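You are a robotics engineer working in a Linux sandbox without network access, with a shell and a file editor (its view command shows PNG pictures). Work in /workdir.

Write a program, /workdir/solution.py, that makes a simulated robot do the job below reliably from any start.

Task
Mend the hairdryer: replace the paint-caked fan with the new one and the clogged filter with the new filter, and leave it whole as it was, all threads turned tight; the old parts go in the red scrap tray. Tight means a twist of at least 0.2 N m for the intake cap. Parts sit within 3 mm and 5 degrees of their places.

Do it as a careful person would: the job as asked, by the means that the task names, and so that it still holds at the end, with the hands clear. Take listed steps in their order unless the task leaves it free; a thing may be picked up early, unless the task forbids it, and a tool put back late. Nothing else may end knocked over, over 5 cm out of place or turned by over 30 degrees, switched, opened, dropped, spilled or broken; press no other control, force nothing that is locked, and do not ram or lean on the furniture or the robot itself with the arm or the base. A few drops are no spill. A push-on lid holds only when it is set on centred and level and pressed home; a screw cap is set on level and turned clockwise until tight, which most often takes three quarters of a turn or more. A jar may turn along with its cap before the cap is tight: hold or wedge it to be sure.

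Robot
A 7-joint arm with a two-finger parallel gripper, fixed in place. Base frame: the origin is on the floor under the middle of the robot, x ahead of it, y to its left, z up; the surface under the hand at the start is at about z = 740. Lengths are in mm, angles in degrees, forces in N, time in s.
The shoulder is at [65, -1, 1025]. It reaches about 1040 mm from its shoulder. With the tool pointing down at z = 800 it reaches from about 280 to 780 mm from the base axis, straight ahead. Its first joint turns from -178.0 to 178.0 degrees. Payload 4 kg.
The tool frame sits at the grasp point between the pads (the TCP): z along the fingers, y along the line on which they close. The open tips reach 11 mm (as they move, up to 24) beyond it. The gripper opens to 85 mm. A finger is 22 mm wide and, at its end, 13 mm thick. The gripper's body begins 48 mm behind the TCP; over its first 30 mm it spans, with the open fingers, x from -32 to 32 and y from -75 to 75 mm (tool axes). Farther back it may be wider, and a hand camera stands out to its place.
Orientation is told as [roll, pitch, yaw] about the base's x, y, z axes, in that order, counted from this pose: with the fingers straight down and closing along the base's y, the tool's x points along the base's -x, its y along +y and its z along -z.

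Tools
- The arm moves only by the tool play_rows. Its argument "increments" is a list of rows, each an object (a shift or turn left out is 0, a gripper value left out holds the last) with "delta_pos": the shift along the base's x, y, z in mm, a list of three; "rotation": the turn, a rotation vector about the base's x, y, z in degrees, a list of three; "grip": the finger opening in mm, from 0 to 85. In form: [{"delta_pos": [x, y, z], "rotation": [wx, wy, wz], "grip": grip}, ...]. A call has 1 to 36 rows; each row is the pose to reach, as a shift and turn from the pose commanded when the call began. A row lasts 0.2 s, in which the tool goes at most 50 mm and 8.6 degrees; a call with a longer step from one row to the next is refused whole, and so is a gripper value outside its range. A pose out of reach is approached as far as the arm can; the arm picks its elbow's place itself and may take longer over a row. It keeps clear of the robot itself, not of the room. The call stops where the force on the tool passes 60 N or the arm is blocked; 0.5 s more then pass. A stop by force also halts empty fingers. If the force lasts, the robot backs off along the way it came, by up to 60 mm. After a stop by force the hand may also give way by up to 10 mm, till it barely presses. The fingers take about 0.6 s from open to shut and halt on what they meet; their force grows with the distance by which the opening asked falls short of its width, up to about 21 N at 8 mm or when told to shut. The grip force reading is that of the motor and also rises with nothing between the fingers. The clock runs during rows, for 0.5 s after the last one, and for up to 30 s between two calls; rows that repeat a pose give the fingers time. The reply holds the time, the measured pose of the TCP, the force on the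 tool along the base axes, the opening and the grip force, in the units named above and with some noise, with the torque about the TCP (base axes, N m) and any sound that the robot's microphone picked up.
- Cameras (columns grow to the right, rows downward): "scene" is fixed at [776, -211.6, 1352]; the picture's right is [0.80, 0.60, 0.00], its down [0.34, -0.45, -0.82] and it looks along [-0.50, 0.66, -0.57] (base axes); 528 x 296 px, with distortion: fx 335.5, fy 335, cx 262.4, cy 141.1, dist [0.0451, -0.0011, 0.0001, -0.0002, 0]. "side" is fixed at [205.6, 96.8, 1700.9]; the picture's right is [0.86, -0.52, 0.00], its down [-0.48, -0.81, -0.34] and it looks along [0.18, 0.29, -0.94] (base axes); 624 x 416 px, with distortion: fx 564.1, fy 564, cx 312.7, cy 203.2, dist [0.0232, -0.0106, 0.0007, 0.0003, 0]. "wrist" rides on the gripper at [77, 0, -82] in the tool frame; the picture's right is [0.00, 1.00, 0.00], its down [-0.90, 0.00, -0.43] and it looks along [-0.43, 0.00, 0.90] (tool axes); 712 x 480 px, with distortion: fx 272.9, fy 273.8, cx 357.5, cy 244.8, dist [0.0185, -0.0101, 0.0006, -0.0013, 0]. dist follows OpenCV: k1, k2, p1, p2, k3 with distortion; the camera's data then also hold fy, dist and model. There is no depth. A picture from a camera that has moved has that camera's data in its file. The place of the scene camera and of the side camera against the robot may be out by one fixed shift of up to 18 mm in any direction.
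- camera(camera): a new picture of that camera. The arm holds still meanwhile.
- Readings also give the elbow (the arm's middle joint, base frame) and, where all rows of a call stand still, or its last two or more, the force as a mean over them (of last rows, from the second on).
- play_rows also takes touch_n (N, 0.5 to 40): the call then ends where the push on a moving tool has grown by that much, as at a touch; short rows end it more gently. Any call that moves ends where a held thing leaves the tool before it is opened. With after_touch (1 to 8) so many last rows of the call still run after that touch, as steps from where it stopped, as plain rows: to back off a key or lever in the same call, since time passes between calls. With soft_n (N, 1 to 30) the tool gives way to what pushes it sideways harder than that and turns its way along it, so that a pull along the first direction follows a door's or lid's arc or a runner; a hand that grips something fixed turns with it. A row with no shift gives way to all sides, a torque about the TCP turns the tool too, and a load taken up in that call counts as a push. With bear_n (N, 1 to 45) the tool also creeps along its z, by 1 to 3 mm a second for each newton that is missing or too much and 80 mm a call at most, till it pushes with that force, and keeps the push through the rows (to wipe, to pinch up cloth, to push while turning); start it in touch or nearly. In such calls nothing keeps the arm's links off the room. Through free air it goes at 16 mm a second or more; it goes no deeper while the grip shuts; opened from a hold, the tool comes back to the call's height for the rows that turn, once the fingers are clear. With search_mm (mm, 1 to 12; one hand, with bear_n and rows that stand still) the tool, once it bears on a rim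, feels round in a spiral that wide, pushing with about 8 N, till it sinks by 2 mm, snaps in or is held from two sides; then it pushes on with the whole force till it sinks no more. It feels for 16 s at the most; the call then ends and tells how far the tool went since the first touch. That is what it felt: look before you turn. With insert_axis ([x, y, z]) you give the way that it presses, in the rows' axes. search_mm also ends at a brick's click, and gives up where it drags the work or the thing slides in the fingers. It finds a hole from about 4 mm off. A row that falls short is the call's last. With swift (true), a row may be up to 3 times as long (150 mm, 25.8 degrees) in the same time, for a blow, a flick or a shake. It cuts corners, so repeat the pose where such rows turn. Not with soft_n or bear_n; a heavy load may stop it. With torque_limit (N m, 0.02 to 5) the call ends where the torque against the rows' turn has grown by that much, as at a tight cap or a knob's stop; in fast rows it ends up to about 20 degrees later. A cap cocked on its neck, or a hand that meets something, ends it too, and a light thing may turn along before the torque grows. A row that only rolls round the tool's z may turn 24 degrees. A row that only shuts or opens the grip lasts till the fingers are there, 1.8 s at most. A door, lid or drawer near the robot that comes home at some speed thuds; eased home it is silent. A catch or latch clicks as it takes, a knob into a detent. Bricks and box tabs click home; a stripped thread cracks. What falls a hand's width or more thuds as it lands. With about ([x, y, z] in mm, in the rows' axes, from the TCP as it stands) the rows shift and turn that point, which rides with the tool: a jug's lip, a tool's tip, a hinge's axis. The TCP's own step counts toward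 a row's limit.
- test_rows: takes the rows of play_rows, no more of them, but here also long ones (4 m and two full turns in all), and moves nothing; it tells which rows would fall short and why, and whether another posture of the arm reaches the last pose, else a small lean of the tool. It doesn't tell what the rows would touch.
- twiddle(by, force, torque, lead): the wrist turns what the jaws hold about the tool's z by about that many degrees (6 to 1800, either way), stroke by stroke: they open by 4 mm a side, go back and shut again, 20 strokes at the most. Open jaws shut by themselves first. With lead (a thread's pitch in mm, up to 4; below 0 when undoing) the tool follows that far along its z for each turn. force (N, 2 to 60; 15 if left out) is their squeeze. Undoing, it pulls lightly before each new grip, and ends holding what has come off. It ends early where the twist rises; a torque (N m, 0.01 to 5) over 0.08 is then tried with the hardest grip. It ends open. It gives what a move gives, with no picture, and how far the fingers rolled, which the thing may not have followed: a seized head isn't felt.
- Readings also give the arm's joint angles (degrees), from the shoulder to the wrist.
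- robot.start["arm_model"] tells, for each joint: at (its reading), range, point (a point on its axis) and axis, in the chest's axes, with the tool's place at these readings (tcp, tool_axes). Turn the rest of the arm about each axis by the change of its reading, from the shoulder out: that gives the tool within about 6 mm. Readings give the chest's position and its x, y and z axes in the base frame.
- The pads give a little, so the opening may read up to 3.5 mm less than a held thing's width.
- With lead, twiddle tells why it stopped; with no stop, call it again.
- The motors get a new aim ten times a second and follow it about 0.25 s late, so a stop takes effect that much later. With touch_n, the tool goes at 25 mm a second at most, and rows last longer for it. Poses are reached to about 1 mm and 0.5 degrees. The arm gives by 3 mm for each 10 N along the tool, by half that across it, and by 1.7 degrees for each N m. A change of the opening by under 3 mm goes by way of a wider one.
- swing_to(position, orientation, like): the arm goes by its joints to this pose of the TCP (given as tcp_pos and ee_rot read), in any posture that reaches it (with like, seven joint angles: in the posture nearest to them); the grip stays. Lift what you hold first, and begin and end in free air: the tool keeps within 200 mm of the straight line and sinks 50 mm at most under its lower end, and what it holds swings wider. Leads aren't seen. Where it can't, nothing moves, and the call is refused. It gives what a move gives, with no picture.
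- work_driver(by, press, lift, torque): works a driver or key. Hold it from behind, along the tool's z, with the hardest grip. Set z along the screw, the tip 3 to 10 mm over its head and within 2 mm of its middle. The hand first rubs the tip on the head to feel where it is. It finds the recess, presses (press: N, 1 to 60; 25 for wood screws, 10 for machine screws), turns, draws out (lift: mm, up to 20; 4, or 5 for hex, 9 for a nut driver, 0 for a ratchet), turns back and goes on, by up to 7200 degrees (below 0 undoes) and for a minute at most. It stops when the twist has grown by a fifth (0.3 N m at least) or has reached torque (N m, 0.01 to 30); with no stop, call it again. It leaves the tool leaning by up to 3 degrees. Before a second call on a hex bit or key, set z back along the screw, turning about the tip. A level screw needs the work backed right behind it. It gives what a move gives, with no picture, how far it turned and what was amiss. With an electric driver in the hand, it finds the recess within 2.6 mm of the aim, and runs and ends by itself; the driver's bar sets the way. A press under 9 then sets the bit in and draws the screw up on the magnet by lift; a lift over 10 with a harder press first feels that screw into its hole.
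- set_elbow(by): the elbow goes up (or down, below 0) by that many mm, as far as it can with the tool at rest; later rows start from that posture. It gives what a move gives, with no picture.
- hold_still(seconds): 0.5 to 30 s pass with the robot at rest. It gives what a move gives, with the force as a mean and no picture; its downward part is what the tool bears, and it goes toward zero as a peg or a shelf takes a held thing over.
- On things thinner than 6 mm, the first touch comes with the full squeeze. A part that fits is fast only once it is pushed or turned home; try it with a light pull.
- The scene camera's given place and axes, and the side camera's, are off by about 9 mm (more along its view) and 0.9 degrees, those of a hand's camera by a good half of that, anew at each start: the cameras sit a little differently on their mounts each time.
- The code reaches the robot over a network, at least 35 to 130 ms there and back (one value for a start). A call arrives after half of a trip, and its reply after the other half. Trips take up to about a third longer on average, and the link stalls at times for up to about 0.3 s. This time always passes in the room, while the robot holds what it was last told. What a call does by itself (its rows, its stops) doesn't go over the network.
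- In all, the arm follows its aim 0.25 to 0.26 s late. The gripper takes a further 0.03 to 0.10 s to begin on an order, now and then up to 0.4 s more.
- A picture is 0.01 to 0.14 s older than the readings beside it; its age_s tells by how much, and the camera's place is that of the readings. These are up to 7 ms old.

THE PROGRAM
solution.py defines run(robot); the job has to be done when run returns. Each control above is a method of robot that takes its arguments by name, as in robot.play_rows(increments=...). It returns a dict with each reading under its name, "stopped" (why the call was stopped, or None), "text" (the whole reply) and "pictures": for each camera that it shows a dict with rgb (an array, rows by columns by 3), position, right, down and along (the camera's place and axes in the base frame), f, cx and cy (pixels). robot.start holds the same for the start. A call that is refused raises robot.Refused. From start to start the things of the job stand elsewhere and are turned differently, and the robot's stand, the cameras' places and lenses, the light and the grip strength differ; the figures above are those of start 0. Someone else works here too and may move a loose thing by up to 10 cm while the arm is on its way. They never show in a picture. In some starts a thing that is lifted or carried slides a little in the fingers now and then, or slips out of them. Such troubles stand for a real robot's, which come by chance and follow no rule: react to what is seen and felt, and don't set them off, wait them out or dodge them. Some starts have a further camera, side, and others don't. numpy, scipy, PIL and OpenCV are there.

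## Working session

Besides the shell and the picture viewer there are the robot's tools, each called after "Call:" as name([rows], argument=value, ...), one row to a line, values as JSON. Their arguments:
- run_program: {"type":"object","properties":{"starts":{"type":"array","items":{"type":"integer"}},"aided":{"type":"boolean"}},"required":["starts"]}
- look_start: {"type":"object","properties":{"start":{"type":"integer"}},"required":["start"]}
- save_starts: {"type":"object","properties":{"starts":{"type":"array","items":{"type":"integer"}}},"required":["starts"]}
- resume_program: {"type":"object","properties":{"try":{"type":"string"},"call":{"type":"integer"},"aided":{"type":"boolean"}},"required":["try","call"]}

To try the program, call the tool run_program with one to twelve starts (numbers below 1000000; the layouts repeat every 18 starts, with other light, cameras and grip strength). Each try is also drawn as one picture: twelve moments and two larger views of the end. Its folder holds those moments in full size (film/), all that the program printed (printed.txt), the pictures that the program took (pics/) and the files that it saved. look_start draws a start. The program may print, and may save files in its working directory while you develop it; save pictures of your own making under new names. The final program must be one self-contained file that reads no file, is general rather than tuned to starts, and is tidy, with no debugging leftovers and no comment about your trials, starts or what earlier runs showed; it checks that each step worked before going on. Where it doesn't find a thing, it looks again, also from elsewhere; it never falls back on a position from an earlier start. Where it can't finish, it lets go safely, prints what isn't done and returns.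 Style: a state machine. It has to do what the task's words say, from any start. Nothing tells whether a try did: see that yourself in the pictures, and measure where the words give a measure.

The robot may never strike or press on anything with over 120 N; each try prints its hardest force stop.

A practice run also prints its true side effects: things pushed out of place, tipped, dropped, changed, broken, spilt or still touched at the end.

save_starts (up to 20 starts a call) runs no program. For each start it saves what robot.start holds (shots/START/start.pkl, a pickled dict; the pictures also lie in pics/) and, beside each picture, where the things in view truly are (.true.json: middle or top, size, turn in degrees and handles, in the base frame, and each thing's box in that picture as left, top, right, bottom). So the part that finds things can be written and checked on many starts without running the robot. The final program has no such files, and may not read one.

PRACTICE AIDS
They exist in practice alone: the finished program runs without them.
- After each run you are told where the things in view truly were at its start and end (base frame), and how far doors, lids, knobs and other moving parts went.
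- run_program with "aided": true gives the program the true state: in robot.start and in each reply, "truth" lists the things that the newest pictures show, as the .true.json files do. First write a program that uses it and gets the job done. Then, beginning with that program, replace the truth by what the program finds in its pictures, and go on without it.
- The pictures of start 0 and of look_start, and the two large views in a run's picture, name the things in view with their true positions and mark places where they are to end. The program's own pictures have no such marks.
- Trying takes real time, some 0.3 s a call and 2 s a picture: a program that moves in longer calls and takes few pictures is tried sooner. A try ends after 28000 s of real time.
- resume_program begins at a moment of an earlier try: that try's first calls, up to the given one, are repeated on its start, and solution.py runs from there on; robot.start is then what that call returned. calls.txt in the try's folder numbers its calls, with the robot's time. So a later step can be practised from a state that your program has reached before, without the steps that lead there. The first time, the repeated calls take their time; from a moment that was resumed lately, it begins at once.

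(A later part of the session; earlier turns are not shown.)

```bash
cd /workdir && cat src/g_find.py src/d_calib.py dev/debug.py dev/logrobot.py dev/sl.sh mk.sh dev/w.py dev/data.py
```

```text
# ---------------------------------------------------------------- searching pictures

class Plan:
    """A level square seen from above, onto which pictures are laid."""

    def __init__(self, middle, half, cell):
        steps = np.arange(-half, half + cell, cell)
        self.cell = cell
        self.points = np.stack([*np.meshgrid(steps, steps), np.zeros((len(steps),) * 2)], axis=-1) + middle

    def lay(self, views, measure):
        """The mean of a measure of colour over the views, and how many of them show each cell."""
        total, count = 0.0, 0.0
        for view in views:
            pixels = view.project(self.points).astype(np.float32)
            free = np.ones(view.rgb.shape[:2], np.float32)
            for outline in view.blind:
                cv2.fillConvexPoly(free, np.round(outline.corners).astype(np.int32), 0.0)
            shown = cv2.remap(free, pixels, None, cv2.INTER_NEAREST) * (view.frame.local(self.points)[..., 2] > 50)
            total = total + shown * cv2.remap(measure(view.smooth + 8).astype(np.float32), pixels, None, cv2.INTER_LINEAR)
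            count = count + shown
        return total / np.maximum(count, 1), count

    def around(self, values, inner, outer):
        """The mean over a ring round each cell."""
        reach = int(outer / self.cell) + 1
        distance = np.hypot(*np.mgrid[-reach:reach + 1, -reach:reach + 1]) * self.cell
        ring = ((distance >= inner) & (distance <= outer)).astype(np.float32)
        return cv2.filter2D(values.astype(np.float32), -1, ring / ring.sum(), borderType=cv2.BORDER_CONSTANT)

    def peaks(self, values, least, count, apart):
        values, found = values.copy(), []
        while len(found) < count and values.max() > least:
            found.append(self.points.reshape(-1, 3)[values.argmax()])
            values[np.linalg.norm(self.points - found[-1], axis=-1) < apart] = least
        return found


def is_green(rgb):
    return (rgb[..., 1] > 1.17 * rgb[..., 0]) & (rgb[..., 1] > 1.06 * rgb[..., 2])


def is_red(rgb):
    return rgb[..., 0] > 1.7 * np.maximum(rgb[..., 1], rgb[..., 2])


def is_purple(rgb):
    return (rgb[..., 2] > 1.4 * rgb[..., 1]) & (rgb[..., 0] > 1.1 * rgb[..., 1])


def is_wood(rgb):
    warmth = rgb[..., 0] / rgb[..., 2]
    return (warmth > 1.17) & (warmth < 2.0) & (rgb[..., 1] < rgb[..., 0]) & (rgb[..., 1] > rgb[..., 2])


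def find_holder(views):
    """The green holder with the purple dryer over it, roughly; None if the views don't show it."""
    low, high = Plan(UP * (TABLE + 25), 1000, 8), Plan(UP * (TABLE + 105), 1000, 8)
    green = low.around(low.lay(views, is_green)[0], 0, 80)
    purple = high.around(high.lay(views, is_purple)[0], 0, 90)
    found = low.peaks(green * (purple > 0.02), 0.08, 1, 100)
    return found[0] if found else None


def spots(views, colour, middle, half, radius, count):
    """Places at the middle's height where a patch of about this radius stands out in this colour."""
    plan = Plan(middle, half, 2.5)
    values, seen = plan.lay(views, lambda rgb: np.log(rgb) @ np.float32(colour))
    weights = seen / len(views)
    inner, outer = (plan.around(weights, *ring) for ring in ((0, 0.85 * radius), (1.3 * radius, 1.9 * radius)))
    contrast = (plan.around(values * weights, 0, 0.85 * radius) / np.maximum(inner, 1e-3)
                - plan.around(values * weights, 1.3 * radius, 1.9 * radius) / np.maximum(outer, 1e-3))
    return plan.peaks(contrast * np.sqrt(np.maximum(inner, 0)) * (outer > 0.1), 0.04, count, 1.5 * radius)


def find_dryer(views, holder):
    """The closed dryer's frame, from the rings of its cap and then from its handle."""
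    top = UP * (TABLE + BOARD_THICKNESS + DRYER_HEIGHT + CAP.top)
    guesses = [Frame.standing(spot - UP * CAP.top) for spot in spots(views, DARK, holder * [1, 1, 0] + top, 130, CAP.radius, 2)]
    cap = fit_shape(CAP_SHAPE, views, guesses, [5, 5, 5, 2, 2, 0.01], tries=5, reach=6) if guesses else None
    if cap is None or cap.score < 0.4:
        raise Trouble("the dryer's cap was not found")
    purple = [sum(np.mean(is_purple(sample(view.smooth, view.project(cap.frame.spun(spin).points(
        block((35, 75), (-8, 8), (-50, -38))))))) for view in views) for spin in range(0, 360, 5)]
    guess = cap.frame.spun(5 * int(np.argmax(purple)))
    return fit_shape(CAP_SHAPE + BODY_SHAPE, views, [guess], [1, 1, 1, 1, 1, 8], reach=2).frame


def find_tray(views, middle, floor):
    """The red tray's frame, at its underside and with y along its length; None if it isn't seen."""
    plan = Plan(np.array([*middle[:2], floor + 15]), 480, 3)
    red = cv2.morphologyEx(np.uint8(plan.lay(views, is_red)[0] > 0.45), cv2.MORPH_CLOSE, np.ones((5, 5), np.uint8))
    count, labels, stats, _ = cv2.connectedComponentsWithStats(red)
    fits = []
    for label in 1 + np.flatnonzero(stats[1:, cv2.CC_STAT_AREA] * plan.cell ** 2 > 4000):
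        centre, _, angle = cv2.minAreaRect(np.float32(plan.points[labels == label][:, :2]))
        guesses = [Frame.standing([*centre, floor], UP, angle + quarter) for quarter in (0, 90)]
        fits.append(fit_shape(TRAY_SHAPE, views, guesses, [20, 20, 0.5, 0.1, 0.1, 10], reach=14))
    best = max(fits, key=lambda fit: fit.score, default=None)
    return best.frame if best and best.score > 0.35 else None


def find_wall(points, dryer):
    """The corners of a sloping or upright panel beside the work, from spots that stand high; None if there is none."""
    distance = np.linalg.norm((points - dryer.pos)[:, :2], axis=1)
    points = points[(points[:, 2] > TABLE + 35) & (points[:, 2] < TABLE + 400) & (distance > 150) & (distance < 550)]
    if len(points) < 20:
        return None
    triples = points[np.random.default_rng(0).integers(len(points), size=(400, 3))]
    normals = np.cross(triples[:, 1] - triples[:, 0], triples[:, 2] - triples[:, 0])
    lengths = np.linalg.norm(normals, axis=1, keepdims=True)
    near = np.abs(np.einsum("tpi,ti->tp", points - triples[:, :1], normals)) < 3 * lengths
    near &= np.abs(normals[:, 2:]) < 0.9 * lengths
    points = points[near[near.sum(axis=1).argmax()]]
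    if len(points) < 20:
        return None
    middle = points.mean(axis=0)
    normal = np.linalg.svd(points - middle, full_matrices=False)[2][2]
    across = unit(np.cross(normal, UP))
    slope = unit(UP - normal * normal[2])
    frame = Frame(middle, np.column_stack([across, slope, np.cross(across, slope)]))
    local = frame.local(points)
    sides = ((local[:, 0].min() - 35, local[:, 0].max() + 35), ((TABLE - middle[2]) / slope[2], local[:, 1].max() + 130))
    return frame.points(block(*sides, (0, 0), 8.0))


# ---------------------------------------------------------------- the hand camera's mount

def match_features(views):
    """Spots seen in two views, as (view, x, y) twice per row."""
    sift = cv2.SIFT_create(nfeatures=2500, contrastThreshold=0.012, enable_precise_upscale=True)
    found = [sift.detectAndCompute(cv2.cvtColor(v.rgb, cv2.COLOR_RGB2GRAY), None) for v in views]
    rows = []
    for (i, (spots_i, looks_i)), (j, (spots_j, looks_j)) in itertools.combinations(enumerate(found), 2):
        if min(len(spots_i), len(spots_j)) >= 2:
            rows += [(i, *spots_i[a.queryIdx].pt, j, *spots_j[a.trainIdx].pt)
                     for a, b in cv2.BFMatcher().knnMatch(looks_i, looks_j, k=2) if a.distance < 0.75 * b.distance]
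    rows = np.unique(np.reshape(rows, (-1, 6)), axis=0)
    return rows[np.linalg.norm(rows[:, 1:3] - rows[:, 4:6], axis=1) > 3]


class Sightings:
    """Pixels in several views, each belonging to a numbered spot in the room."""

    def __init__(self, views, seen, spot):
        self.views, self.view, self.spot = views, seen[:, 0].astype(int), spot
        self.rays = np.ones((len(seen), 3))
        for i in np.unique(self.view):
            self.rays[self.view == i, :2] = views[i].slopes(seen[self.view == i, 1:])
        self.rays /= np.linalg.norm(self.rays, axis=1, keepdims=True)

    def cross(self, correction):
        """Where each spot's rays come nearest, and by how many pixels each ray misses that place."""
        eyes = [v.given @ correction for v in self.views]
        origins = np.array([e.pos for e in eyes])[self.view]
        rays = np.einsum("nij,nj->ni", np.array([e.axes for e in eyes])[self.view], self.rays)
        across = np.eye(3) - rays[:, :, None] * rays[:, None, :]
        left = np.tile(1e-9 * np.eye(3), (self.spot.max() + 1, 1, 1))
        right = np.zeros((len(left), 3, 1))
        np.add.at(left, self.spot, across)
        np.add.at(right, self.spot, across @ origins[:, :, None])
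        points = np.linalg.solve(left, right)[..., 0]
        reach = points[self.spot] - origins
        depth = np.sum(reach * rays, axis=1, keepdims=True)
        misses = np.linalg.norm(reach - depth * rays, axis=1) * self.views[0].focal[0] / np.maximum(depth[:, 0], 60)
        return points, np.where(depth[:, 0] > 60, misses, 50.0)

    def adjust(self, change, scale):
        expected = np.array([10.0, 10.0, 10.0, 1.0, 1.0, 1.0])

        def residuals(x):
            return np.concatenate([self.cross(ORIGIN.nudged(x))[1], 0.3 * scale * x / expected])
        return least_squares(residuals, change, loss="cauchy", f_scale=scale, x_scale=expected, max_nfev=40).x


def calibrate(views):
    """The mount's correction that makes the views agree, and the spots in the room that they share."""
    matches = match_features(views)
    if len(matches) < 80:
        raise Trouble("the pictures have too little in common")
    pairs = Sightings(views, matches.reshape(-1, 3), np.arange(2 * len(matches)) // 2)
    change = pairs.adjust(pairs.adjust(np.zeros(6), 3.0), 0.8)
    matches = matches[pairs.cross(ORIGIN.nudged(change))[1][::2] < 0.8]
    if len(matches) < 80:
        raise Trouble("too few spots agree between the pictures")
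    seen, ends = np.unique(matches.reshape(-1, 3), axis=0, return_inverse=True)
    links = coo_matrix((np.ones(len(matches)), tuple(ends.reshape(-1, 2).T)), shape=(len(seen),) * 2)
    tracks = Sightings(views, seen, connected_components(links, directed=False)[1])
    correction = ORIGIN.nudged(tracks.adjust(tracks.adjust(change, 0.8), 0.35))
    points, misses = tracks.cross(correction)
    return correction, points[np.bincount(tracks.spot, misses > 0.6) == 0]




# ---- development instrumentation
import time as _t
def run(robot):
    robot=LogRobot(robot); log=robot.log
    np.set_printoptions(precision=1,suppress=True,linewidth=200)
    R=Repair(robot); g=globals(); fs=g['fit_shape']
    def names(shape):
        b=R.bench
        if shape is TRAY_SHAPE: return 'tray'
        for p in (b.parts if b else []):
            if shape is p.shape: return p.name
        return 'dryer' if len(shape)>2 and shape[-1] is BODY_SHAPE[-1] else '?'
    def fit_logged(shape,views,*a,**k):
        f=fs(shape,views,*a,**k); n=names(shape); t=robot.truth.get(n)
        if f.score>.25 or 'search' not in _stack():
            log('    fit',_stack(),n,'v%d'%len(views),'%.2f'%f.score,f.count,f.frame.pos,'tilt %.1f'%angle_between(f.frame.z,UP),'ch',f.change,('TRUE %s %s'%(t['centre'],t['tilt']) if t and 'centre' in t else ''))
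        return f
    def _stack():
        import sys; f=sys._getframe(2)
        while f.f_code.co_name.startswith('<'): f=f.f_back
        return f.f_code.co_name
    g['fit_shape']=fit_logged
    for st in State:
        if st is State.DONE: continue
        def wrapit(fn,name):
            def w():
                robot.tag=name+(' '+R.part.name if R.steps else ''); log('==',robot.tag,'call',robot.n,'cpu %.0f'%_t.process_time())
                try: return fn()
                except Exception as e: log('!! ',repr(e)[:300]); raise
            return w
        setattr(R,st.name.lower(),wrapit(getattr(R,st.name.lower()),st.name))
    hs=R.height_over_seat
    def h2(p):
        h=hs(p); log('    height',round(h,1),'off',R.bench.seat(R.part).local(p.pos)[:2]); return h
    R.height_over_seat=h2
    try: R.run()
    finally:
        c=R.camera; _pk.dump(dict(corr=(c.correction.pos,c.correction.axes),mount=(c.mount.pos,c.mount.axes),bias=R.arm.bias),open('cal.pkl','wb'))
        print('calls',robot.n,'pics',len(robot.index),'t',R.arm.reply['clock'])
import pickle as _pk, time as _time
class LogRobot:
    """development wrapper: logs every call and indexes the pictures"""
    def __init__(s,r):
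        s._r=r; s.start=r.start; s.Refused=r.Refused; s.n=0; s.truth={}; s.tag=''; s.index=[]; s.seen=set(); s.f=open('log.txt','w')
        s._keep(r.start,'start')
    def log(s,*a): print(*a,file=s.f,flush=True)
    def _keep(s,rep,name):
        for t in rep.get('truth') or []: s.truth[t['name']]=t
        if 'tcp_pos' in rep: s.last={k:v for k,v in rep.items() if k not in('pictures','truth')}
        if 'truth' in rep: s.seen={t['name'] for t in rep['truth']}
        if rep.get('pictures'):
            s.index.append({'last':getattr(s,'last',None),'call':s.n,'tag':s.tag,'rep':{k:v for k,v in rep.items() if k!='pictures'},'pics':{c:{k:v for k,v in p.items() if k!='rgb'} for c,p in rep['pictures'].items()}})
            _pk.dump(s.index,open('index.pkl','wb'))
    def __getattr__(s,name):
        fn=getattr(s._r,name)
        def call(**k):
            rep=fn(**k); s.n+=1; s._keep(rep,name)
            extra=[l for l in rep['text'].split('\n') if not l.startswith(('clock','tcp_pos','ee_rot','force:','wrist_torque','gripper_width','finger_force','joint angles','elbow','chest','joints allow','taken','mean force'))]
            arg={a:(len(b) if a=='increments' else b) for a,b in k.items()}
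            if name=='camera': s.log(s.n,'CAM',k['camera'],len(s.index)-1,s.tag)
            elif 'tcp_pos' in rep: s.log(s.n,name[:4],str(list(arg.values()) if name=='play_rows' and len(arg)==1 else arg).replace('increments','n'),f"t={rep['clock']} p={rep['tcp_pos']} r={rep['ee_rot']} F={rep.get('mean force',rep['force'])} w={rep['gripper_width']} j4={rep['joint angles'][3]} j7={rep['joint angles'][6]}",' | '.join(e[:110] for e in extra))
            else: s.log(s.n,name,rep['text'])
            return rep
        return call
# show log: sl.sh run 'start pattern' nlines
grep -v ' CAM ' /workdir/runs/$1/log.txt | grep -m1 -A$3 -- "$2" | sed 's/stopped: stopped in row/STOP/; s/the force on the tool changed by as much as was asked.*/touch/; s/, /,/g' | cut -c1-170
cd /workdir
if [ "$1" = final ]; then cat src/[a-i]_*.py > solution.py; else cat src/[a-i]_*.py dev/logrobot.py dev/debug.py > solution.py; fi
python -m pyflakes solution.py 2>/dev/null; python -c "import ast;ast.parse(open('/workdir/solution.py').read())"
import sys,time; from data import *
exec(''.join(open(f'/workdir/src/{f}.py').read() for f in ('a_geom','c_view','d_calib','e_fit','f_things','g_find')))
s=open('/workdir/dev/v.py').read()
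exec(s[s.index('np.set_print'):s.index('def hand_solids')]+s[s.index('def view('):s.index('YEL=')])
import pickle,glob,cv2,numpy as np,os
def load(run):
    d=f'/workdir/runs/{run}' if not run.startswith('/') else run
    idx=pickle.load(open(d+'/index.pkl','rb'))
    files={c:sorted(glob.glob(f'{d}/pics/*_{c}.png'),key=lambda f:int(os.path.basename(f).split('_')[0])) for c in('wrist','scene','side')}
    k={c:0 for c in files}
    for e in idx:
        for c,p in e['pics'].items():
            p['file']=files[c][k[c]] if k[c]<len(files[c]) else None; k[c]+=1
        e['truth']={t['name']:t for t in e['rep'].get('truth') or []}
    return idx
def pic(e,c='wrist'):
    p=dict(e['pics'][c]); p['rgb']=cv2.imread(p['file'])[:,:,::-1].copy(); return p
def sheet(ims,cols,name='z',size=None):
    ims=[i if size is None else cv2.resize(i,size,interpolation=cv2.INTER_AREA) for i in ims]
    while len(ims)%cols: ims.append(ims[0]*0)
    cv2.imwrite(f'/workdir/pics/{name}.png',np.vstack([np.hstack(ims[i:i+cols]) for i in range(0,len(ims),cols)])[:,:,::-1])
def label(im,t,y=14): cv2.putText(im,str(t),(3,y),0,.5,(255,0,0),1,cv2.LINE_AA); return im
```

```bash
cd /workdir && ls runs/013_start0 && cut -c1-220 runs/013_start0/log.txt | grep -v '^ *play_rows\|^ *camera' | head -230
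```

```text
cal.pkl
calls.txt
film
film.png
index.pkl
log.txt
pics
printed.txt
solution.py
== FIND_BENCH call 0 cpu 1
== SURVEY call 0 cpu 1
1 play [8] t=2.3 p=[389.7, 258.1, 1061.1] r=[0.1, 0.1, -1.6] F=[-0.6, 0.4, 1.3] w=85.2 j4=86.2 j7=144.4 
2 CAM wrist 1 SURVEY
3 play [9] t=4.8 p=[388.3, 260.4, 999.4] r=[2.3, 24.8, -41.3] F=[0.1, -0.5, -0.1] w=85.2 j4=92.5 j7=130.6 
4 CAM wrist 2 SURVEY
5 play [18] t=9.2 p=[387.9, 260.3, 999.9] r=[24.4, -6.3, -123.1] F=[0.0, 0.5, 0.7] w=85.2 j4=97.0 j7=8.2 
6 CAM wrist 3 SURVEY
7 play [8] t=11.7 p=[271.9, 399.5, 1000.3] r=[-23.5, 7.9, -119.8] F=[0.1, 0.0, -0.6] w=85.2 j4=96.8 j7=37.2 
8 CAM wrist 4 SURVEY
9 play [18] t=16.0 p=[272.0, 397.5, 1000.3] r=[-4.2, -24.6, -37.3] F=[0.3, -0.1, 0.1] w=85.2 j4=80.0 j7=69.3 
10 CAM wrist 5 SURVEY
11 play [12] t=19.1 p=[271.8, 398.1, 1000.3] r=[0.0, 0.1, 22.2] F=[0.4, 0.0, -0.1] w=85.2 j4=88.1 j7=140.9 
12 CAM wrist 6 SURVEY
    fit find_dryer ? v6 0.76 2858 [378.7 345.5 900.4] tilt 1.6 ch [-1.3  0.5  0.2  1.4  0.8  0. ] 
    fit find_dryer dryer v6 0.74 3298 [378.7 345.4 900.4] tilt 1.6 ch [-0.  -0.   0.  -0.1  0.1 -0.4] 
    fit find_tray tray v6 0.57 464 [536.7 187.7 744.7] tilt 0.0 ch [ 2.  -3.2 -1.5  0.   0.   1.2] 
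    fit search ? v3 0.94 148 [323.7 559.6 758.6] tilt 0.7 ch [ 0.1  4.1  0.4  0.  -0.7 -0.8] 
    fit search ? v3 0.26 214 [456.3 558.5 764.8] tilt 1.6 ch [ 2.7  0.5  0.1  0.1  1.6 -0. ] 
== LOCATE intake cap call 12 cpu 17
13 play [4] t=36.5 p=[379.5, 346.4, 968.8] r=[1.2, 1.0, -0.3] F=[0.1, 0.3, 0.6] w=80.7 j4=88.2 j7=137.8 
14 CAM wrist 7 LOCATE intake cap
    fit follow_dryer dryer v1 0.76 638 [378.9 345.6 900.4] tilt 1.6 ch [ 0.2  0.2  0.  -0.1  0.1  0.2] 
    fit follow_dryer dryer v1 0.76 638 [378.9 345.6 900.4] tilt 1.6 ch [-0.  -0.   0.  -0.   0.   0.1] 
    height -0.0 off [ 0. -0.]
    fit find_on_dryer intake cap v1 0.79 552 [378.9 345.6 900.4] tilt 1.5 ch [ 0.  -0.  -0.  -0.1 -0.   0. ] TRUE [379.0, 346.0, 901.0] 2
== GRASP intake cap call 14 cpu 17
15 play [1] t=38.9 p=[381.9, 344.8, 942.1] r=[1.2, 1.0, -0.3] F=[-0.2, 1.4, 1.5] w=80.7 j4=90.9 j7=138.4 
16 play {'n': 8, 'touch_n': 5} t=41.1 p=[379.4, 346.4, 904.6] r=[1.2, 1.0, -0.4] F=[-0.5, -0.1, -1.0] w=80.7 j4=94.4 j7=139.1 
17 play [1] t=42.6 p=[379.4, 346.4, 904.9] r=[1.3, 1.1, 0.1] F=[-0.13, 0.01, 0.14] w=57.9 j4=94.3 j7=139.5 
== UNSCREW intake cap call 17 cpu 17
18 twid {'by': -1000, 'lead': -3.0, 'force': 20} t=101.9 p=[379.4, 345.2, 915.4] r=[1.7, -1.4, 80.4] F=[-0.3, -0.8, 0.8] w=57.9 j4=91.9 j7=171.5 fingers rolled: -620.0 | strokes: 5 | stopped: it has come off its thread a
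== LIFT intake cap call 18 cpu 17
    height 10.5 off [ 0.  -0.6]
19 play {'n': 11, 'touch_n': 4} t=104.7 p=[380.7, 344.1, 957.0] r=[1.7, -1.4, 80.4] F=[-0.1, 0.6, 0.2] w=57.9 j4=87.9 j7=171.8 
== SET_DOWN intake cap call 19 cpu 17
20 play [1] t=105.7 p=[380.5, 343.9, 969.7] r=[1.7, -1.5, 80.4] F=[0.4, -0.4, 0.3] w=57.9 j4=86.6 j7=172.5 
21 play [20] t=110.3 p=[299.9, 369.0, 968.6] r=[-0.3, 0.7, -77.3] F=[-0.3, 0.3, -0.7] w=57.9 j4=93.2 j7=28.1 
22 play [20] t=115.0 p=[219.5, 392.8, 968.3] r=[-0.1, -0.1, 125.2] F=[-0.1, 0.1, -1.5] w=57.9 j4=96.9 j7=-124.8 
23 CAM wrist 8 SET_DOWN intake cap
    fit look_with_part intake cap v1 0.76 599 [218.8 392.2 962.9] tilt 0.6 ch [-0.1  0.2  1.2  0.4  0.2  0. ] TRUE [220.0, 393.0, 964.0] 1
    fit follow new fan v1 0.93 46 [323.5 559.8 758.5] tilt 1.6 ch [-0.3  0.2 -0.1  0.7 -0.6 -1.2] TRUE [325.0, 561.0, 759.0] 0
24 play [1] t=116.6 p=[220.3, 393.6, 968.8] r=[0.4, -0.1, 125.3] F=[0.1, -1.1, 0.6] w=57.9 j4=96.3 j7=-124.3 
25 play [7] t=118.7 p=[219.2, 393.6, 816.4] r=[0.4, -0.1, 125.4] F=[-0.5, -0.6, 0.2] w=57.9 j4=108.3 j7=-127.0 
26 play {'n': 6, 'touch_n': 4} t=120.5 p=[218.9, 393.7, 788.1] r=[0.4, -0.1, 125.4] F=[0.2, -0.4, -0.7] w=57.9 j4=109.4 j7=-127.2 
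27 play {'n': 12, 'touch_n': 2.5} t=122.8 p=[220.4, 394.0, 775.1] r=[0.4, -0.1, 125.4] F=[-1.2, 0.1, 0.2] w=57.9 j4=109.7 j7=-127.0 stopped in row 8: the force on the tool changed by as much as was asked; the commanded p
28 play [1] t=123.8 p=[220.5, 394.1, 775.1] r=[0.4, -0.1, 125.4] F=[-0.24, 0.11, 0.29] w=68.1 j4=109.7 j7=-127.1 
29 play [4] t=125.3 p=[219.8, 394.1, 819.7] r=[0.4, -0.1, 125.4] F=[0.3, -0.5, 0.2] w=68.1 j4=108.1 j7=-126.2 
== VERIFY intake cap call 29 cpu 18
30 CAM wrist 9 VERIFY intake cap
    fit follow intake cap v1 0.87 618 [219.6 393.2 769.6] tilt 0.1 ch [ 0.3 -0.3  0.1  0.1  0.  -0. ] TRUE [220.0, 394.0, 770.0] 0
== NEXT_STEP intake cap call 30 cpu 19
== LOCATE clogged filter call 30 cpu 19
31 play [6] t=127.7 p=[219.5, 393.8, 969.1] r=[0.4, -0.1, 125.4] F=[0.7, 0.0, 0.6] w=68.1 j4=96.3 j7=-124.3 
32 play [5] t=129.3 p=[379.4, 345.5, 968.7] r=[0.9, -1.5, 105.1] F=[0.5, 0.2, 0.3] w=70.0 j4=88.0 j7=-119.2 
33 CAM wrist 10 LOCATE clogged filter
    fit follow_dryer dryer v1 0.76 136 [378.4 345.6 900.4] tilt 1.6 ch [-0.4  0.  -0.   0.   0.   0.8] 
    fit follow_dryer dryer v1 0.76 136 [378.4 345.6 900.4] tilt 1.6 ch [-0.  -0.  -0.   0.   0.   0.1] 
    height -0.0 off [-0. -0.]
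    fit find_on_dryer clogged filter v1 0.87 117 [378.7 344.9 902.4] tilt 1.9 ch [ 0.2 -0.7 -0.8  0.1  0.3  0. ] TRUE [379.0, 345.0, 903.0] 2
== GRASP clogged filter call 33 cpu 19
34 play [1] t=130.5 p=[380.1, 343.9, 950.9] r=[0.8, -1.4, 105.7] F=[-0.4, -0.4, 0.4] w=70.0 j4=90.0 j7=-118.4 
35 play {'n': 8, 'touch_n': 5} t=132.7 p=[379.6, 345.4, 912.8] r=[0.8, -1.4, 105.7] F=[-1.0, 0.5, -0.1] w=70.0 j4=93.5 j7=-118.3 
36 play [1] t=133.5 p=[379.8, 346.8, 913.9] r=[0.8, -1.4, 105.7] F=[0.1, -0.3, -0.4] w=70.0 j4=93.1 j7=-118.4 
37 play [1] t=134.3 p=[378.8, 346.1, 913.7] r=[0.3, -1.6, 105.7] F=[-0.4, 0.3, -0.6] w=70.0 j4=93.9 j7=-118.5 
38 play [1] t=135.1 p=[379.7, 345.4, 912.6] r=[0.8, -1.4, 105.7] F=[-0.6, 0.4, -0.8] w=70.0 j4=93.5 j7=-118.2 
39 play [1] t=135.9 p=[378.8, 346.4, 914.0] r=[0.8, -1.4, 105.7] F=[-0.1, -0.8, 0.0] w=70.0 j4=93.3 j7=-118.4 
40 play [1] t=137.4 p=[378.9, 346.4, 914.1] r=[0.9, -1.8, 105.7] F=[0.13, 0.08, -0.29] w=47.9 j4=93.4 j7=-117.9 
== LIFT clogged filter call 40 cpu 19
    height -0.8 off [-0.2 -0.4]
41 play {'n': 6, 'touch_n': 4} t=139.4 p=[379.9, 345.4, 936.1] r=[0.9, -1.8, 105.7] F=[0.1, -1.0, 0.1] w=47.9 j4=91.5 j7=-117.9 
== SET_DOWN clogged filter call 41 cpu 19
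42 play [2] t=141.1 p=[380.1, 345.5, 968.6] r=[0.9, -1.8, 105.7] F=[-0.4, -0.1, -0.3] w=47.9 j4=88.0 j7=-118.2 
43 play [7] t=143.2 p=[544.8, 197.1, 969.3] r=[0.2, -0.1, 109.8] F=[-0.7, -0.2, -0.7] w=47.9 j4=76.1 j7=-90.5 
44 CAM wrist 11 SET_DOWN clogged filter
    fit look_with_part clogged filter v1 0.93 117 [544.4 195.6 958. ] tilt 0.1 ch [ 0.1  0.  -0.1 -0.1 -0.  -0. ] TRUE [545.0, 196.0, 959.0] 0
    fit follow_tray tray v1 0.89 174 [534.7 189.4 744.7] tilt 0.0 ch [-2.   1.7 -0.   0.  -0.  -1. ] 
45 play [1] t=144.9 p=[542.5, 198.6, 968.4] r=[0.2, -0.2, 109.8] F=[1.0, 0.5, 0.0] w=47.9 j4=76.6 j7=-90.7 
46 play [6] t=146.7 p=[542.1, 198.5, 817.9] r=[0.2, -0.2, 109.8] F=[-0.4, -0.2, 0.0] w=47.9 j4=88.4 j7=-89.6 
47 play {'n': 6, 'touch_n': 4} t=148.5 p=[542.6, 197.8, 790.2] r=[0.2, -0.2, 109.8] F=[0.2, -0.6, -0.3] w=47.9 j4=89.4 j7=-89.3 
48 play {'n': 12, 'touch_n': 2.5} t=150.6 p=[542.6, 197.4, 779.5] r=[0.2, -0.2, 109.8] F=[-0.4, 0.3, 0.3] w=47.9 j4=89.8 j7=-89.1 stopped in row 8: the force on the tool changed by as much as was asked; the commanded pos
49 play [1] t=151.6 p=[542.6, 197.4, 779.4] r=[0.2, -0.2, 110.3] F=[-0.05, -0.29, -0.03] w=57.8 j4=89.8 j7=-88.7 
50 play [4] t=153.0 p=[543.1, 196.8, 824.2] r=[0.1, -0.2, 110.3] F=[0.3, 0.7, -1.0] w=57.8 j4=88.2 j7=-88.8 
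== VERIFY clogged filter call 50 cpu 21
51 CAM wrist 12 VERIFY clogged filter
    fit follow clogged filter v1 0.91 125 [542.4 195.8 768.6] tilt 0.0 ch [ 0.3 -0.2  0.7  0.1  0.  -0. ] TRUE [543.0, 196.0, 768.0] 0
== NEXT_STEP clogged filter call 51 cpu 21
== LOCATE paint-caked fan call 51 cpu 21
52 play [6] t=155.1 p=[542.5, 198.8, 967.8] r=[0.2, -0.1, 110.3] F=[0.3, 0.2, -0.8] w=57.8 j4=76.8 j7=-89.5 
53 play [7] t=157.8 p=[380.6, 342.8, 968.3] r=[-0.2, -1.6, 135.9] F=[-0.3, -0.7, -0.4] w=36.1 j4=88.4 j7=-90.7 
54 CAM wrist 13 LOCATE paint-caked fan
    fit follow_dryer dryer v1 0.82 252 [378.3 345.2 900.4] tilt 1.7 ch [-0.1 -0.4  0.   0.   0.   0.1] 
    fit follow_dryer dryer v1 0.83 251 [378.4 345.1 900.4] tilt 1.7 ch [ 0. -0.  0.  0.  0.  0.] 
    height -0.0 off [-0. -0.]
    fit find_on_dryer paint-caked fan v1 0.69 95 [378.6 344.7 902.8] tilt 2.0 ch [ 0.2 -0.4  0.1  0.1  0.3  0.2] TRUE [379.0, 346.0, 904.0] 2
== GRASP paint-caked fan call 54 cpu 21
55 play [1] t=160.0 p=[380.6, 342.8, 965.9] r=[-0.2, -1.6, 135.9] F=[0.2, 0.1, 0.7] w=36.1 j4=88.6 j7=-90.7 
56 play {'n': 8, 'touch_n': 5} t=162.2 p=[379.4, 345.4, 928.0] r=[-0.2, -1.6, 136.0] F=[0.5, 0.3, 0.3] w=36.1 j4=92.2 j7=-90.9 
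57 play [1] t=163.4 p=[379.5, 345.4, 927.7] r=[-0.2, -1.6, 135.9] F=[0.22, -0.26, 0.2] w=14.2 j4=92.2 j7=-90.9 
== LIFT paint-caked fan call 57 cpu 21
    height 0.2 off [0.  0.1]
58 play {'n': 5, 'touch_n': 4} t=165.0 p=[379.9, 345.4, 945.3] r=[-0.3, -1.6, 136.0] F=[0.3, -0.4, -0.2] w=14.2 j4=90.5 j7=-90.9 
== SET_DOWN paint-caked fan call 58 cpu 21
59 play [1] t=165.9 p=[379.8, 345.1, 968.7] r=[-0.3, -1.6, 135.9] F=[-0.2, 0.3, 0.5] w=14.2 j4=88.1 j7=-90.8 
60 play [11] t=168.7 p=[507.5, 161.7, 968.4] r=[0.1, 0.1, -140.4] F=[-1.0, 0.9, 0.0] w=14.2 j4=86.4 j7=11.1 
61 CAM wrist 14 SET_DOWN paint-caked fan
    fit look_with_part paint-caked fan v1 0.98 65 [506.9 161.2 943.3] tilt 0.1 ch [-0.4  0.   0.4 -0.  -0.   0.2] TRUE [508.0, 162.0, 945.0] 0
    fit follow_tray tray v1 0.89 228 [534.9 188.8 744.7] tilt 0.0 ch [ 0.2 -0.6  0.  -0.   0.  -0.1] 
62 play [1] t=170.0 p=[507.6, 162.2, 967.4] r=[0.0, 0.1, -139.8] F=[0.8, -0.4, -0.1] w=14.2 j4=86.4 j7=11.6 
63 play [6] t=171.9 p=[506.6, 161.8, 825.6] r=[0.0, 0.0, -139.8] F=[-0.7, 0.0, -0.3] w=14.2 j4=97.8 j7=7.9 
64 play {'n': 6, 'touch_n': 4} t=173.7 p=[507.0, 160.7, 797.4] r=[0.0, 0.0, -139.8] F=[0.1, -0.1, -0.6] w=14.2 j4=99.1 j7=7.2 
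65 play {'n': 12, 'touch_n': 2.5} t=175.7 p=[506.7, 160.5, 786.9] r=[0.0, 0.1, -139.8] F=[0.3, -0.4, -0.7] w=14.2 j4=99.5 j7=6.9 stopped in row 7: the force on the tool changed by as much as was asked; the commanded pose
66 play [1] t=177.2 p=[508.0, 161.0, 786.8] r=[0.0, 0.1, -139.8] F=[0.02, 0.29, -0.05] w=23.4 j4=99.3 j7=6.9 
67 play [4] t=178.6 p=[506.6, 160.9, 831.5] r=[0.0, 0.1, -139.9] F=[-0.5, 0.3, -0.7] w=23.4 j4=97.7 j7=8.2 
== VERIFY paint-caked fan call 67 cpu 22
68 CAM wrist 15 VERIFY paint-caked fan
    fit follow paint-caked fan v1 0.00 0 [505.8 159.7 761.6] tilt 0.1 ch [0. 0. 0. 0. 0. 0.] TRUE [507.0, 161.0, 763.0] 0
!!  Trouble('the paint-caked fan is not where it was let go')
== RECOVER paint-caked fan call 68 cpu 22
69 hold {'seconds': 1.0} t=180.6 p=[506.6, 160.9, 831.5] r=[0.0, 0.1, -139.8] F=[-0.04, 0.0, -0.08] w=23.4 j4=97.6 j7=8.2 
70 play [1] t=181.4 p=[506.6, 160.9, 831.5] r=[0.0, 0.1, -139.8] F=[0.16, 0.34, -0.21] w=23.4 j4=97.6 j7=8.2 
71 play [6] t=183.2 p=[506.0, 162.6, 969.5] r=[0.0, 0.1, -139.9] F=[0.3, -0.1, -0.2] w=23.4 j4=86.5 j7=11.9 
== LOCATE paint-caked fan call 71 cpu 22
72 play [2] t=184.8 p=[507.3, 161.4, 969.2] r=[0.0, 0.1, -125.0] F=[0.1, -0.2, 0.5] w=35.4 j4=86.3 j7=25.4 
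73 CAM wrist 16 LOCATE paint-caked fan
    fit follow paint-caked fan v1 0.95 57 [506.9 160.2 761.8] tilt 1.2 ch [ 1.1  0.5  0.2 -0.8  0.8  0.4] TRUE [507.0, 161.0, 763.0] 0
== GRASP paint-caked fan call 73 cpu 23
74 play [1] t=186.6 p=[508.9, 161.9, 969.0] r=[-0.4, -1.2, -124.6] F=[0.5, 0.2, -0.4] w=35.4 j4=84.6 j7=25.5 
75 play [4] t=188.0 p=[506.8, 162.1, 835.8] r=[-0.4, -1.2, -124.6] F=[0.9, 0.4, 0.4] w=35.4 j4=95.7 j7=21.5 
76 CAM wrist 17 GRASP paint-caked fan
    fit follow paint-caked fan v1 0.76 94 [506.9 160.1 762.3] tilt 1.0 ch [-0.  -0.   0.6  0.7  0.1 -0.3] TRUE [507.0, 161.0, 763.0] 0
    fit follow paint-caked fan v2 0.83 151 [507.1 160.3 762.7] tilt 1.0 ch [ 0.1  0.2  0.4 -0.1 -0.   0.1] TRUE [507.0, 161.0, 763.0] 0
77 play [1] t=190.0 p=[507.9, 162.4, 825.5] r=[-0.3, -0.8, -124.6] F=[0.2, -0.6, -0.7] w=35.4 j4=96.6 j7=21.2 
78 play {'n': 8, 'touch_n': 5} t=192.2 p=[507.6, 161.4, 787.7] r=[-0.3, -0.8, -124.6] F=[-0.1, -0.9, -1.1] w=35.4 j4=98.2 j7=20.1 
79 play [1] t=193.2 p=[508.6, 160.5, 788.2] r=[-0.8, -0.6, -124.6] F=[-0.3, -0.5, 0.9] w=35.4 j4=97.9 j7=20.8 
80 play [1] t=194.0 p=[508.8, 162.1, 788.3] r=[-0.3, -0.8, -125.2] F=[0.4, -0.2, 0.0] w=35.4 j4=97.9 j7=19.7 
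81 play [1] t=194.9 p=[508.2, 160.6, 788.0] r=[-0.9, -1.0, -124.7] F=[-0.5, 1.0, -0.2] w=35.4 j4=97.5 j7=20.7 
82 play [1] t=195.8 p=[507.7, 161.1, 787.7] r=[-0.3, -0.8, -124.6] F=[-0.1, 0.2, -0.7] w=35.4 j4=98.2 j7=20.1 
83 CAM wrist 18 GRASP paint-caked fan
    fit follow paint-caked fan v1 0.65 120 [507.2 160.3 762.4] tilt 0.7 ch [ 0.1  0.  -0.3 -0.1 -0.4 -0.2] TRUE [507.0, 161.0, 763.0] 0
84 play [1] t=197.3 p=[507.8, 161.3, 787.5] r=[-0.3, -0.7, -124.7] F=[-0.11, -0.04, -0.03] w=13.7 j4=98.2 j7=20.1 
== LIFT paint-caked fan call 84 cpu 25
85 play [3] t=198.6 p=[507.7, 160.9, 818.1] r=[-0.3, -0.7, -124.7] F=[-0.6, 0.3, 0.0] w=13.7 j4=97.1 j7=21.1 
== SET_DOWN paint-caked fan call 85 cpu 25
86 play [7] t=200.8 p=[507.1, 160.2, 968.2] r=[-0.3, -0.8, -124.7] F=[-0.3, -0.5, 0.2] w=13.7 j4=85.6 j7=25.9 
87 play [1] t=201.6 p=[507.2, 160.3, 968.4] r=[-0.2, -0.2, -124.7] F=[-0.2, 1.2, 0.5] w=13.7 j4=86.1 j7=26.0 
88 CAM wrist 19 SET_DOWN paint-caked fan
    fit look_with_part paint-caked fan v1 0.97 65 [506.1 159.2 942.9] tilt 0.2 ch [-0.7  0.1  0.3 -0.  -0.   0. ] TRUE [507.0, 160.0, 944.0] 1
    fit follow_tray tray v1 0.89 230 [535.  188.4 744.8] tilt 0.0 ch [ 0.1 -0.4  0.  -0.   0.  -0. ] 
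89 play [1] t=202.9 p=[514.2, 154.7, 968.2] r=[-0.2, -0.3, -124.6] F=[0.0, 0.7, 0.5] w=13.7 j4=85.0 j7=27.0 
90 play [6] t=204.7 p=[516.2, 152.8, 827.3] r=[-0.2, 0.0, -124.6] F=[-0.9, -0.1, -0.4] w=13.7 j4=96.3 j7=22.4 
91 play {'n': 6, 'touch_n': 4} t=206.5 p=[515.9, 153.5, 798.8] r=[-0.2, 0.0, -124.7] F=[0.0, 0.2, 0.4] w=13.7 j4=97.5 j7=21.4 
92 play {'n': 12, 'touch_n': 2.5} t=208.6 p=[515.7, 154.7, 787.4] r=[-0.2, 0.0, -124.7] F=[-0.3, 0.2, 0.7] w=13.7 j4=97.8 j7=20.9 stopped in row 8: the force on the tool changed by as much as was asked; the commanded pos
93 play [1] t=209.6 p=[515.7, 154.6, 787.4] r=[-0.2, 0.0, -124.7] F=[0.1, -0.1, -0.22] w=23.7 j4=97.8 j7=20.9 
94 play [4] t=211.0 p=[515.9, 153.9, 833.2] r=[-0.2, 0.1, -124.7] F=[1.2, -0.9, 0.0] w=23.7 j4=96.0 j7=22.6 
== VERIFY paint-caked fan call 94 cpu 25
95 CAM wrist 20 VERIFY paint-caked fan
    fit follow paint-caked fan v1 0.74 97 [515.4 153.8 762.5] tilt 0.8 ch [ 0.8  0.3  0.5 -0.1  0.7 -0.2] TRUE [516.0, 155.0, 763.0] 0
== NEXT_STEP paint-caked fan call 95 cpu 26
== LOCATE new fan call 95 cpu 26
96 play [6] t=213.7 p=[515.0, 153.7, 969.6] r=[-0.2, 0.0, -124.7] F=[-0.4, -1.3, -1.2] w=23.7 j4=85.1 j7=26.8 
97 play [13] t=216.9 p=[323.7, 561.3, 966.9] r=[1.5, 0.3, -77.0] F=[-0.1, -0.1, 0.7] w=36.8 j4=50.8 j7=25.7 
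98 CAM wrist 21 LOCATE new fan
    fit follow new fan v1 0.97 56 [323.6 559.8 758.6] tilt 0.9 ch [ 0.2  0.   0.  -0.2  0.7  1.3] TRUE [325.0, 561.0, 759.0] 0
== GRASP new fan call 98 cpu 26
99 play [1] t=218.2 p=[324.3, 560.2, 967.1] r=[0.7, 0.2, -75.8] F=[-0.8, 0.5, -0.5] w=36.2 j4=50.1 j7=27.3 
100 play [4] t=219.7 p=[324.6, 560.8, 830.2] r=[0.8, 0.2, -75.9] F=[0.2, 0.4, 1.1] w=36.2 j4=62.8 j7=22.8 
101 CAM wrist 22 GRASP new fan
    fit follow new fan v1 0.95 93 [323.7 559.8 758.1] tilt 0.5 ch [ 0.1 -0.  -0.5 -0.4  0.2 -0.2] TRUE [325.0, 561.0, 759.0] 0
    fit follow new fan v2 0.96 149 [323.7 559.8 758. ] tilt 0.5 ch [-0.  -0.  -0.1 -0.   0.  -0. ] TRUE [325.0, 561.0, 759.0] 0
102 play [1] t=221.8 p=[325.4, 560.2, 819.2] r=[0.3, 0.1, -75.9] F=[0.1, 0.1, -0.3] w=37.0 j4=62.9 j7=23.0 
103 play {'n': 8, 'touch_n': 5} t=224.0 p=[324.5, 560.5, 782.0] r=[0.3, 0.1, -75.9] F=[-0.8, -0.2, -0.8] w=36.6 j4=64.5 j7=22.2 
104 play [1] t=224.8 p=[324.6, 560.5, 783.1] r=[0.4, 0.2, -75.9] F=[0.3, -0.1, -0.2] w=36.9 j4=64.5 j7=22.2 
105 CAM wrist 23 GRASP new fan
    fit follow new fan v1 0.93 119 [323.9 559.8 758. ] tilt 0.3 ch [ 0.2  0.   0.  -0.1  0.2 -0.1] TRUE [325.0, 561.0, 759.0] 0
106 play [1] t=226.3 p=[324.6, 560.5, 782.9] r=[0.4, 0.1, -75.9] F=[-0.12, 0.02, 0.05] w=13.5 j4=64.5 j7=22.2 
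== LIFT new fan call 106 cpu 28
107 play [3] t=227.5 p=[324.5, 559.1, 813.6] r=[0.4, 0.2, -75.9] F=[-0.1, -0.3, -0.4] w=13.5 j4=63.7 j7=22.8 
== FIT_IN new fan call 107 cpu 28
108 play [7] t=229.7 p=[324.8, 558.4, 967.7] r=[0.4, 0.2, -75.9] F=[0.1, -0.5, -0.1] w=13.5 j4=49.9 j7=27.4 
109 play [7] t=231.7 p=[382.3, 342.2, 987.0] r=[-1.5, 0.8, -119.3] F=[-0.1, 0.6, 0.4] w=13.5 j4=85.6 j7=4.6 
110 CAM wrist 24 FIT_IN new fan
    fit look_with_part new fan v1 0.86 63 [381.7 341.9 962.2] tilt 1.7 ch [-0.  -0.1  0.1 -0.  -0.1 -0. ] TRUE [382.0, 343.0, 963.0] 2
    fit follow_dryer dryer v1 0.75 255 [378.4 344.7 900.4] tilt 1.8 ch [ 0.  -0.4  0.   0.   0.   0.2] 
    fit follow_dryer dryer v1 0.75 255 [378.4 344.7 900.5] tilt 1.8 ch [ 0. -0.  0.  0.  0.  0.] 
111 play [6] t=234.1 p=[382.2, 344.2, 944.4] r=[-1.6, 0.7, -118.6] F=[-0.5, 0.4, -0.8] w=13.5 j4=89.8 j7=4.0 
112 play [1] t=234.9 p=[379.7, 344.7, 944.3] r=[-1.5, 0.7, -118.6] F=[-0.1, -0.1, -0.3] w=13.5 j4=90.1 j7=3.7 
113 play [1] t=235.7 p=[379.7, 344.7, 944.3] r=[-1.6, 0.7, -119.1] F=[-0.4, 0.3, 0.4] w=13.5 j4=90.2 j7=3.2 
114 play [1] t=236.5 p=[380.3, 344.0, 944.6] r=[-1.6, 0.7, -118.6] F=[0.1, 0.9, 0.5] w=13.5 j4=90.2 j7=3.9 
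115 play [1] t=237.3 p=[379.6, 344.8, 944.5] r=[-1.5, 0.7, -118.6] F=[-1.1, -1.0, 0.3] w=13.5 j4=90.1 j7=3.7 
116 CAM wrist 25 FIT_IN new fan
    fit look_with_part new fan v1 0.94 63 [378.6 344.7 919.7] tilt 1.7 ch [ 0.1  0.  -0.2  0.  -0.1  0.1] TRUE [379.0, 345.0, 920.0] 2
    fit follow_dryer dryer v1 0.78 252 [378.3 344.7 900.5] tilt 1.8 ch [-0.1 -0.1  0.   0.   0.   0.2] 
    fit follow_dryer dryer v2 0.76 507 [378.3 344.7 900.5] tilt 1.8 ch [ 0.1  0.   0.   0.   0.  -0.1] 
117 play [1] t=238.6 p=[379.7, 344.8, 944.5] r=[-1.5, 0.7, -118.6] F=[0.5, 0.1, 0.1] w=13.5 j4=90.1 j7=3.7 
118 play [1] t=239.4 p=[379.4, 342.7, 944.1] r=[-1.8, 1.4, -118.6] F=[-0.6, 0.1, 0.3] w=13.5 j4=91.1 j7=4.2 
119 play [1] t=240.2 p=[379.9, 345.0, 944.4] r=[-1.5, 0.7, -118.6] F=[-0.2, 0.2, -0.2] w=13.5 j4=90.1 j7=3.7 
120 play [1] t=241.0 p=[379.9, 344.7, 944.4] r=[-1.5, 0.7, -118.6] F=[-0.4, -0.7, 0.5] w=13.5 j4=90.1 j7=3.7 
121 play {'n': 2, 'touch_n': 3.0} t=242.0 p=[380.0, 344.9, 941.9] r=[-1.5, 0.7, -118.6] F=[-0.1, -0.1, -1.3] w=13.5 j4=90.3 j7=3.6 
122 play {'n': 3, 'touch_n': 3.0} t=243.2 p=[379.9, 343.1, 937.2] r=[-1.6, 0.7, -118.6] F=[-0.6, 0.1, 0.7] w=13.5 j4=91.0 j7=3.7 
123 play {'n': 6, 'touch_n': 3.0} t=245.0 p=[379.6, 344.1, 928.3] r=[-1.7, 0.8, -118.6] F=[-1.6, 3.4, 1.1] w=13.5 j4=91.8 j7=3.5 
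124 play {'n': 3, 'touch_n': 3.0} t=246.1 p=[380.2, 344.6, 927.8] r=[-1.6, 0.7, -118.6] F=[-0.7, 0.7, 1.7] w=13.5 j4=91.6 j7=3.3 stopped in row 3: the force on the tool changed by as much as was asked; the commanded pose
125 CAM wrist 26 FIT_IN new fan
    fit look_with_part new fan v1 0.93 63 [379.1 345.  903. ] tilt 1.7 ch [-0.1  0.   0.2 -0.1 -0.1 -0.1] TRUE [380.0, 345.0, 904.0] 2
    height 0.2 off [0.4 0.3]
126 play [1] t=247.4 p=[380.2, 344.6, 927.7] r=[-1.6, 0.7, -118.6] F=[-0.09, -0.16, 0.15] w=23.6 j4=91.6 j7=3.3 
127 play [4] t=249.0 p=[381.5, 343.2, 973.4] r=[-1.5, 0.7, -118.6] F=[-0.1, 0.7, -1.1] w=23.6 j4=87.0 j7=4.8 
== VERIFY new fan call 127 cpu 29
128 CAM wrist 27 VERIFY new fan
    fit find_on_dryer new fan v1 0.95 94 [379.  344.5 902.5] tilt 1.8 ch [ 0.6 -0.1 -0.3 -0.   0.  -0. ] TRUE [380.0, 345.0, 904.0] 2
    fit follow_dryer dryer v1 0.75 243 [378.6 344.9 900.5] tilt 1.8 ch [ 0.3  0.2  0.  -0.   0.  -0.3] 
    fit follow_dryer dryer v1 0.76 243 [378.7 344.9 900.6] tilt 1.9 ch [ 0.  0.  0. -0.  0. -0.] 
    height -0.3 off [0.5 0.3]
== NEXT_STEP new fan call 128 cpu 29
== LOCATE new filter call 128 cpu 29
== SEARCH new filter call 128 cpu 29
129 play [12] t=252.5 p=[289.7, 395.1, 1040.0] r=[-0.1, 0.0, -30.0] F=[1.0, -0.4, 0.1] w=23.6 j4=80.3 j7=71.2 
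130 CAM wrist 28 SEARCH new filter
    fit search new filter v1 0.55 184 [194.6 516.5 764.4] tilt 7.9 ch [ 3.4 -0.9 -0.3 -5.2 -6.  -0. ] TRUE [195.0, 518.0, 762.0] 10
== LOCATE new filter call 130 cpu 31
131 play [5] t=255.6 p=[194.0, 518.6, 969.4] r=[-3.8, -7.3, -14.8] F=[0.3, 0.1, -0.2] w=69.8 j4=67.1 j7=64.9 
132 CAM wrist 29 LOCATE new filter
    fit follow new filter v1 0.80 128 [195.6 517.3 762.9] tilt 13.2 ch [ 1.   0.8 -1.5 -0.6 -5.9  0. ] TRUE [195.0, 518.0, 762.0] 10
== GRASP new filter call 132 cpu 31
133 play [1] t=257.1 p=[194.7, 519.8, 969.7] r=[-2.6, -12.7, -15.0] F=[0.4, -0.1, 1.3] w=69.8 j4=68.2 j7=61.8 
134 play [5] t=258.7 p=[194.2, 519.6, 823.4] r=[-2.5, -13.2, -15.0] F=[-0.6, 0.3, 0.1] w=69.8 j4=79.7 j7=52.6 
135 CAM wrist 30 GRASP new filter
    fit follow new filter v1 0.83 306 [195.1 516.2 761.6] tilt 10.5 ch [-0.5 -1.2 -1.3 -1.5  4.4 -0. ] TRUE [195.0, 518.0, 762.0] 10
    fit follow new filter v2 0.77 460 [195.  516.2 761.8] tilt 10.6 ch [-0.1  0.1  0.2 -0.1 -0.   0. ] TRUE [195.0, 518.0, 762.0] 10
136 play [1] t=260.5 p=[194.5, 518.4, 812.5] r=[-5.1, -9.3, -14.4] F=[-0.8, 0.1, -0.1] w=69.8 j4=77.6 j7=56.6 
```

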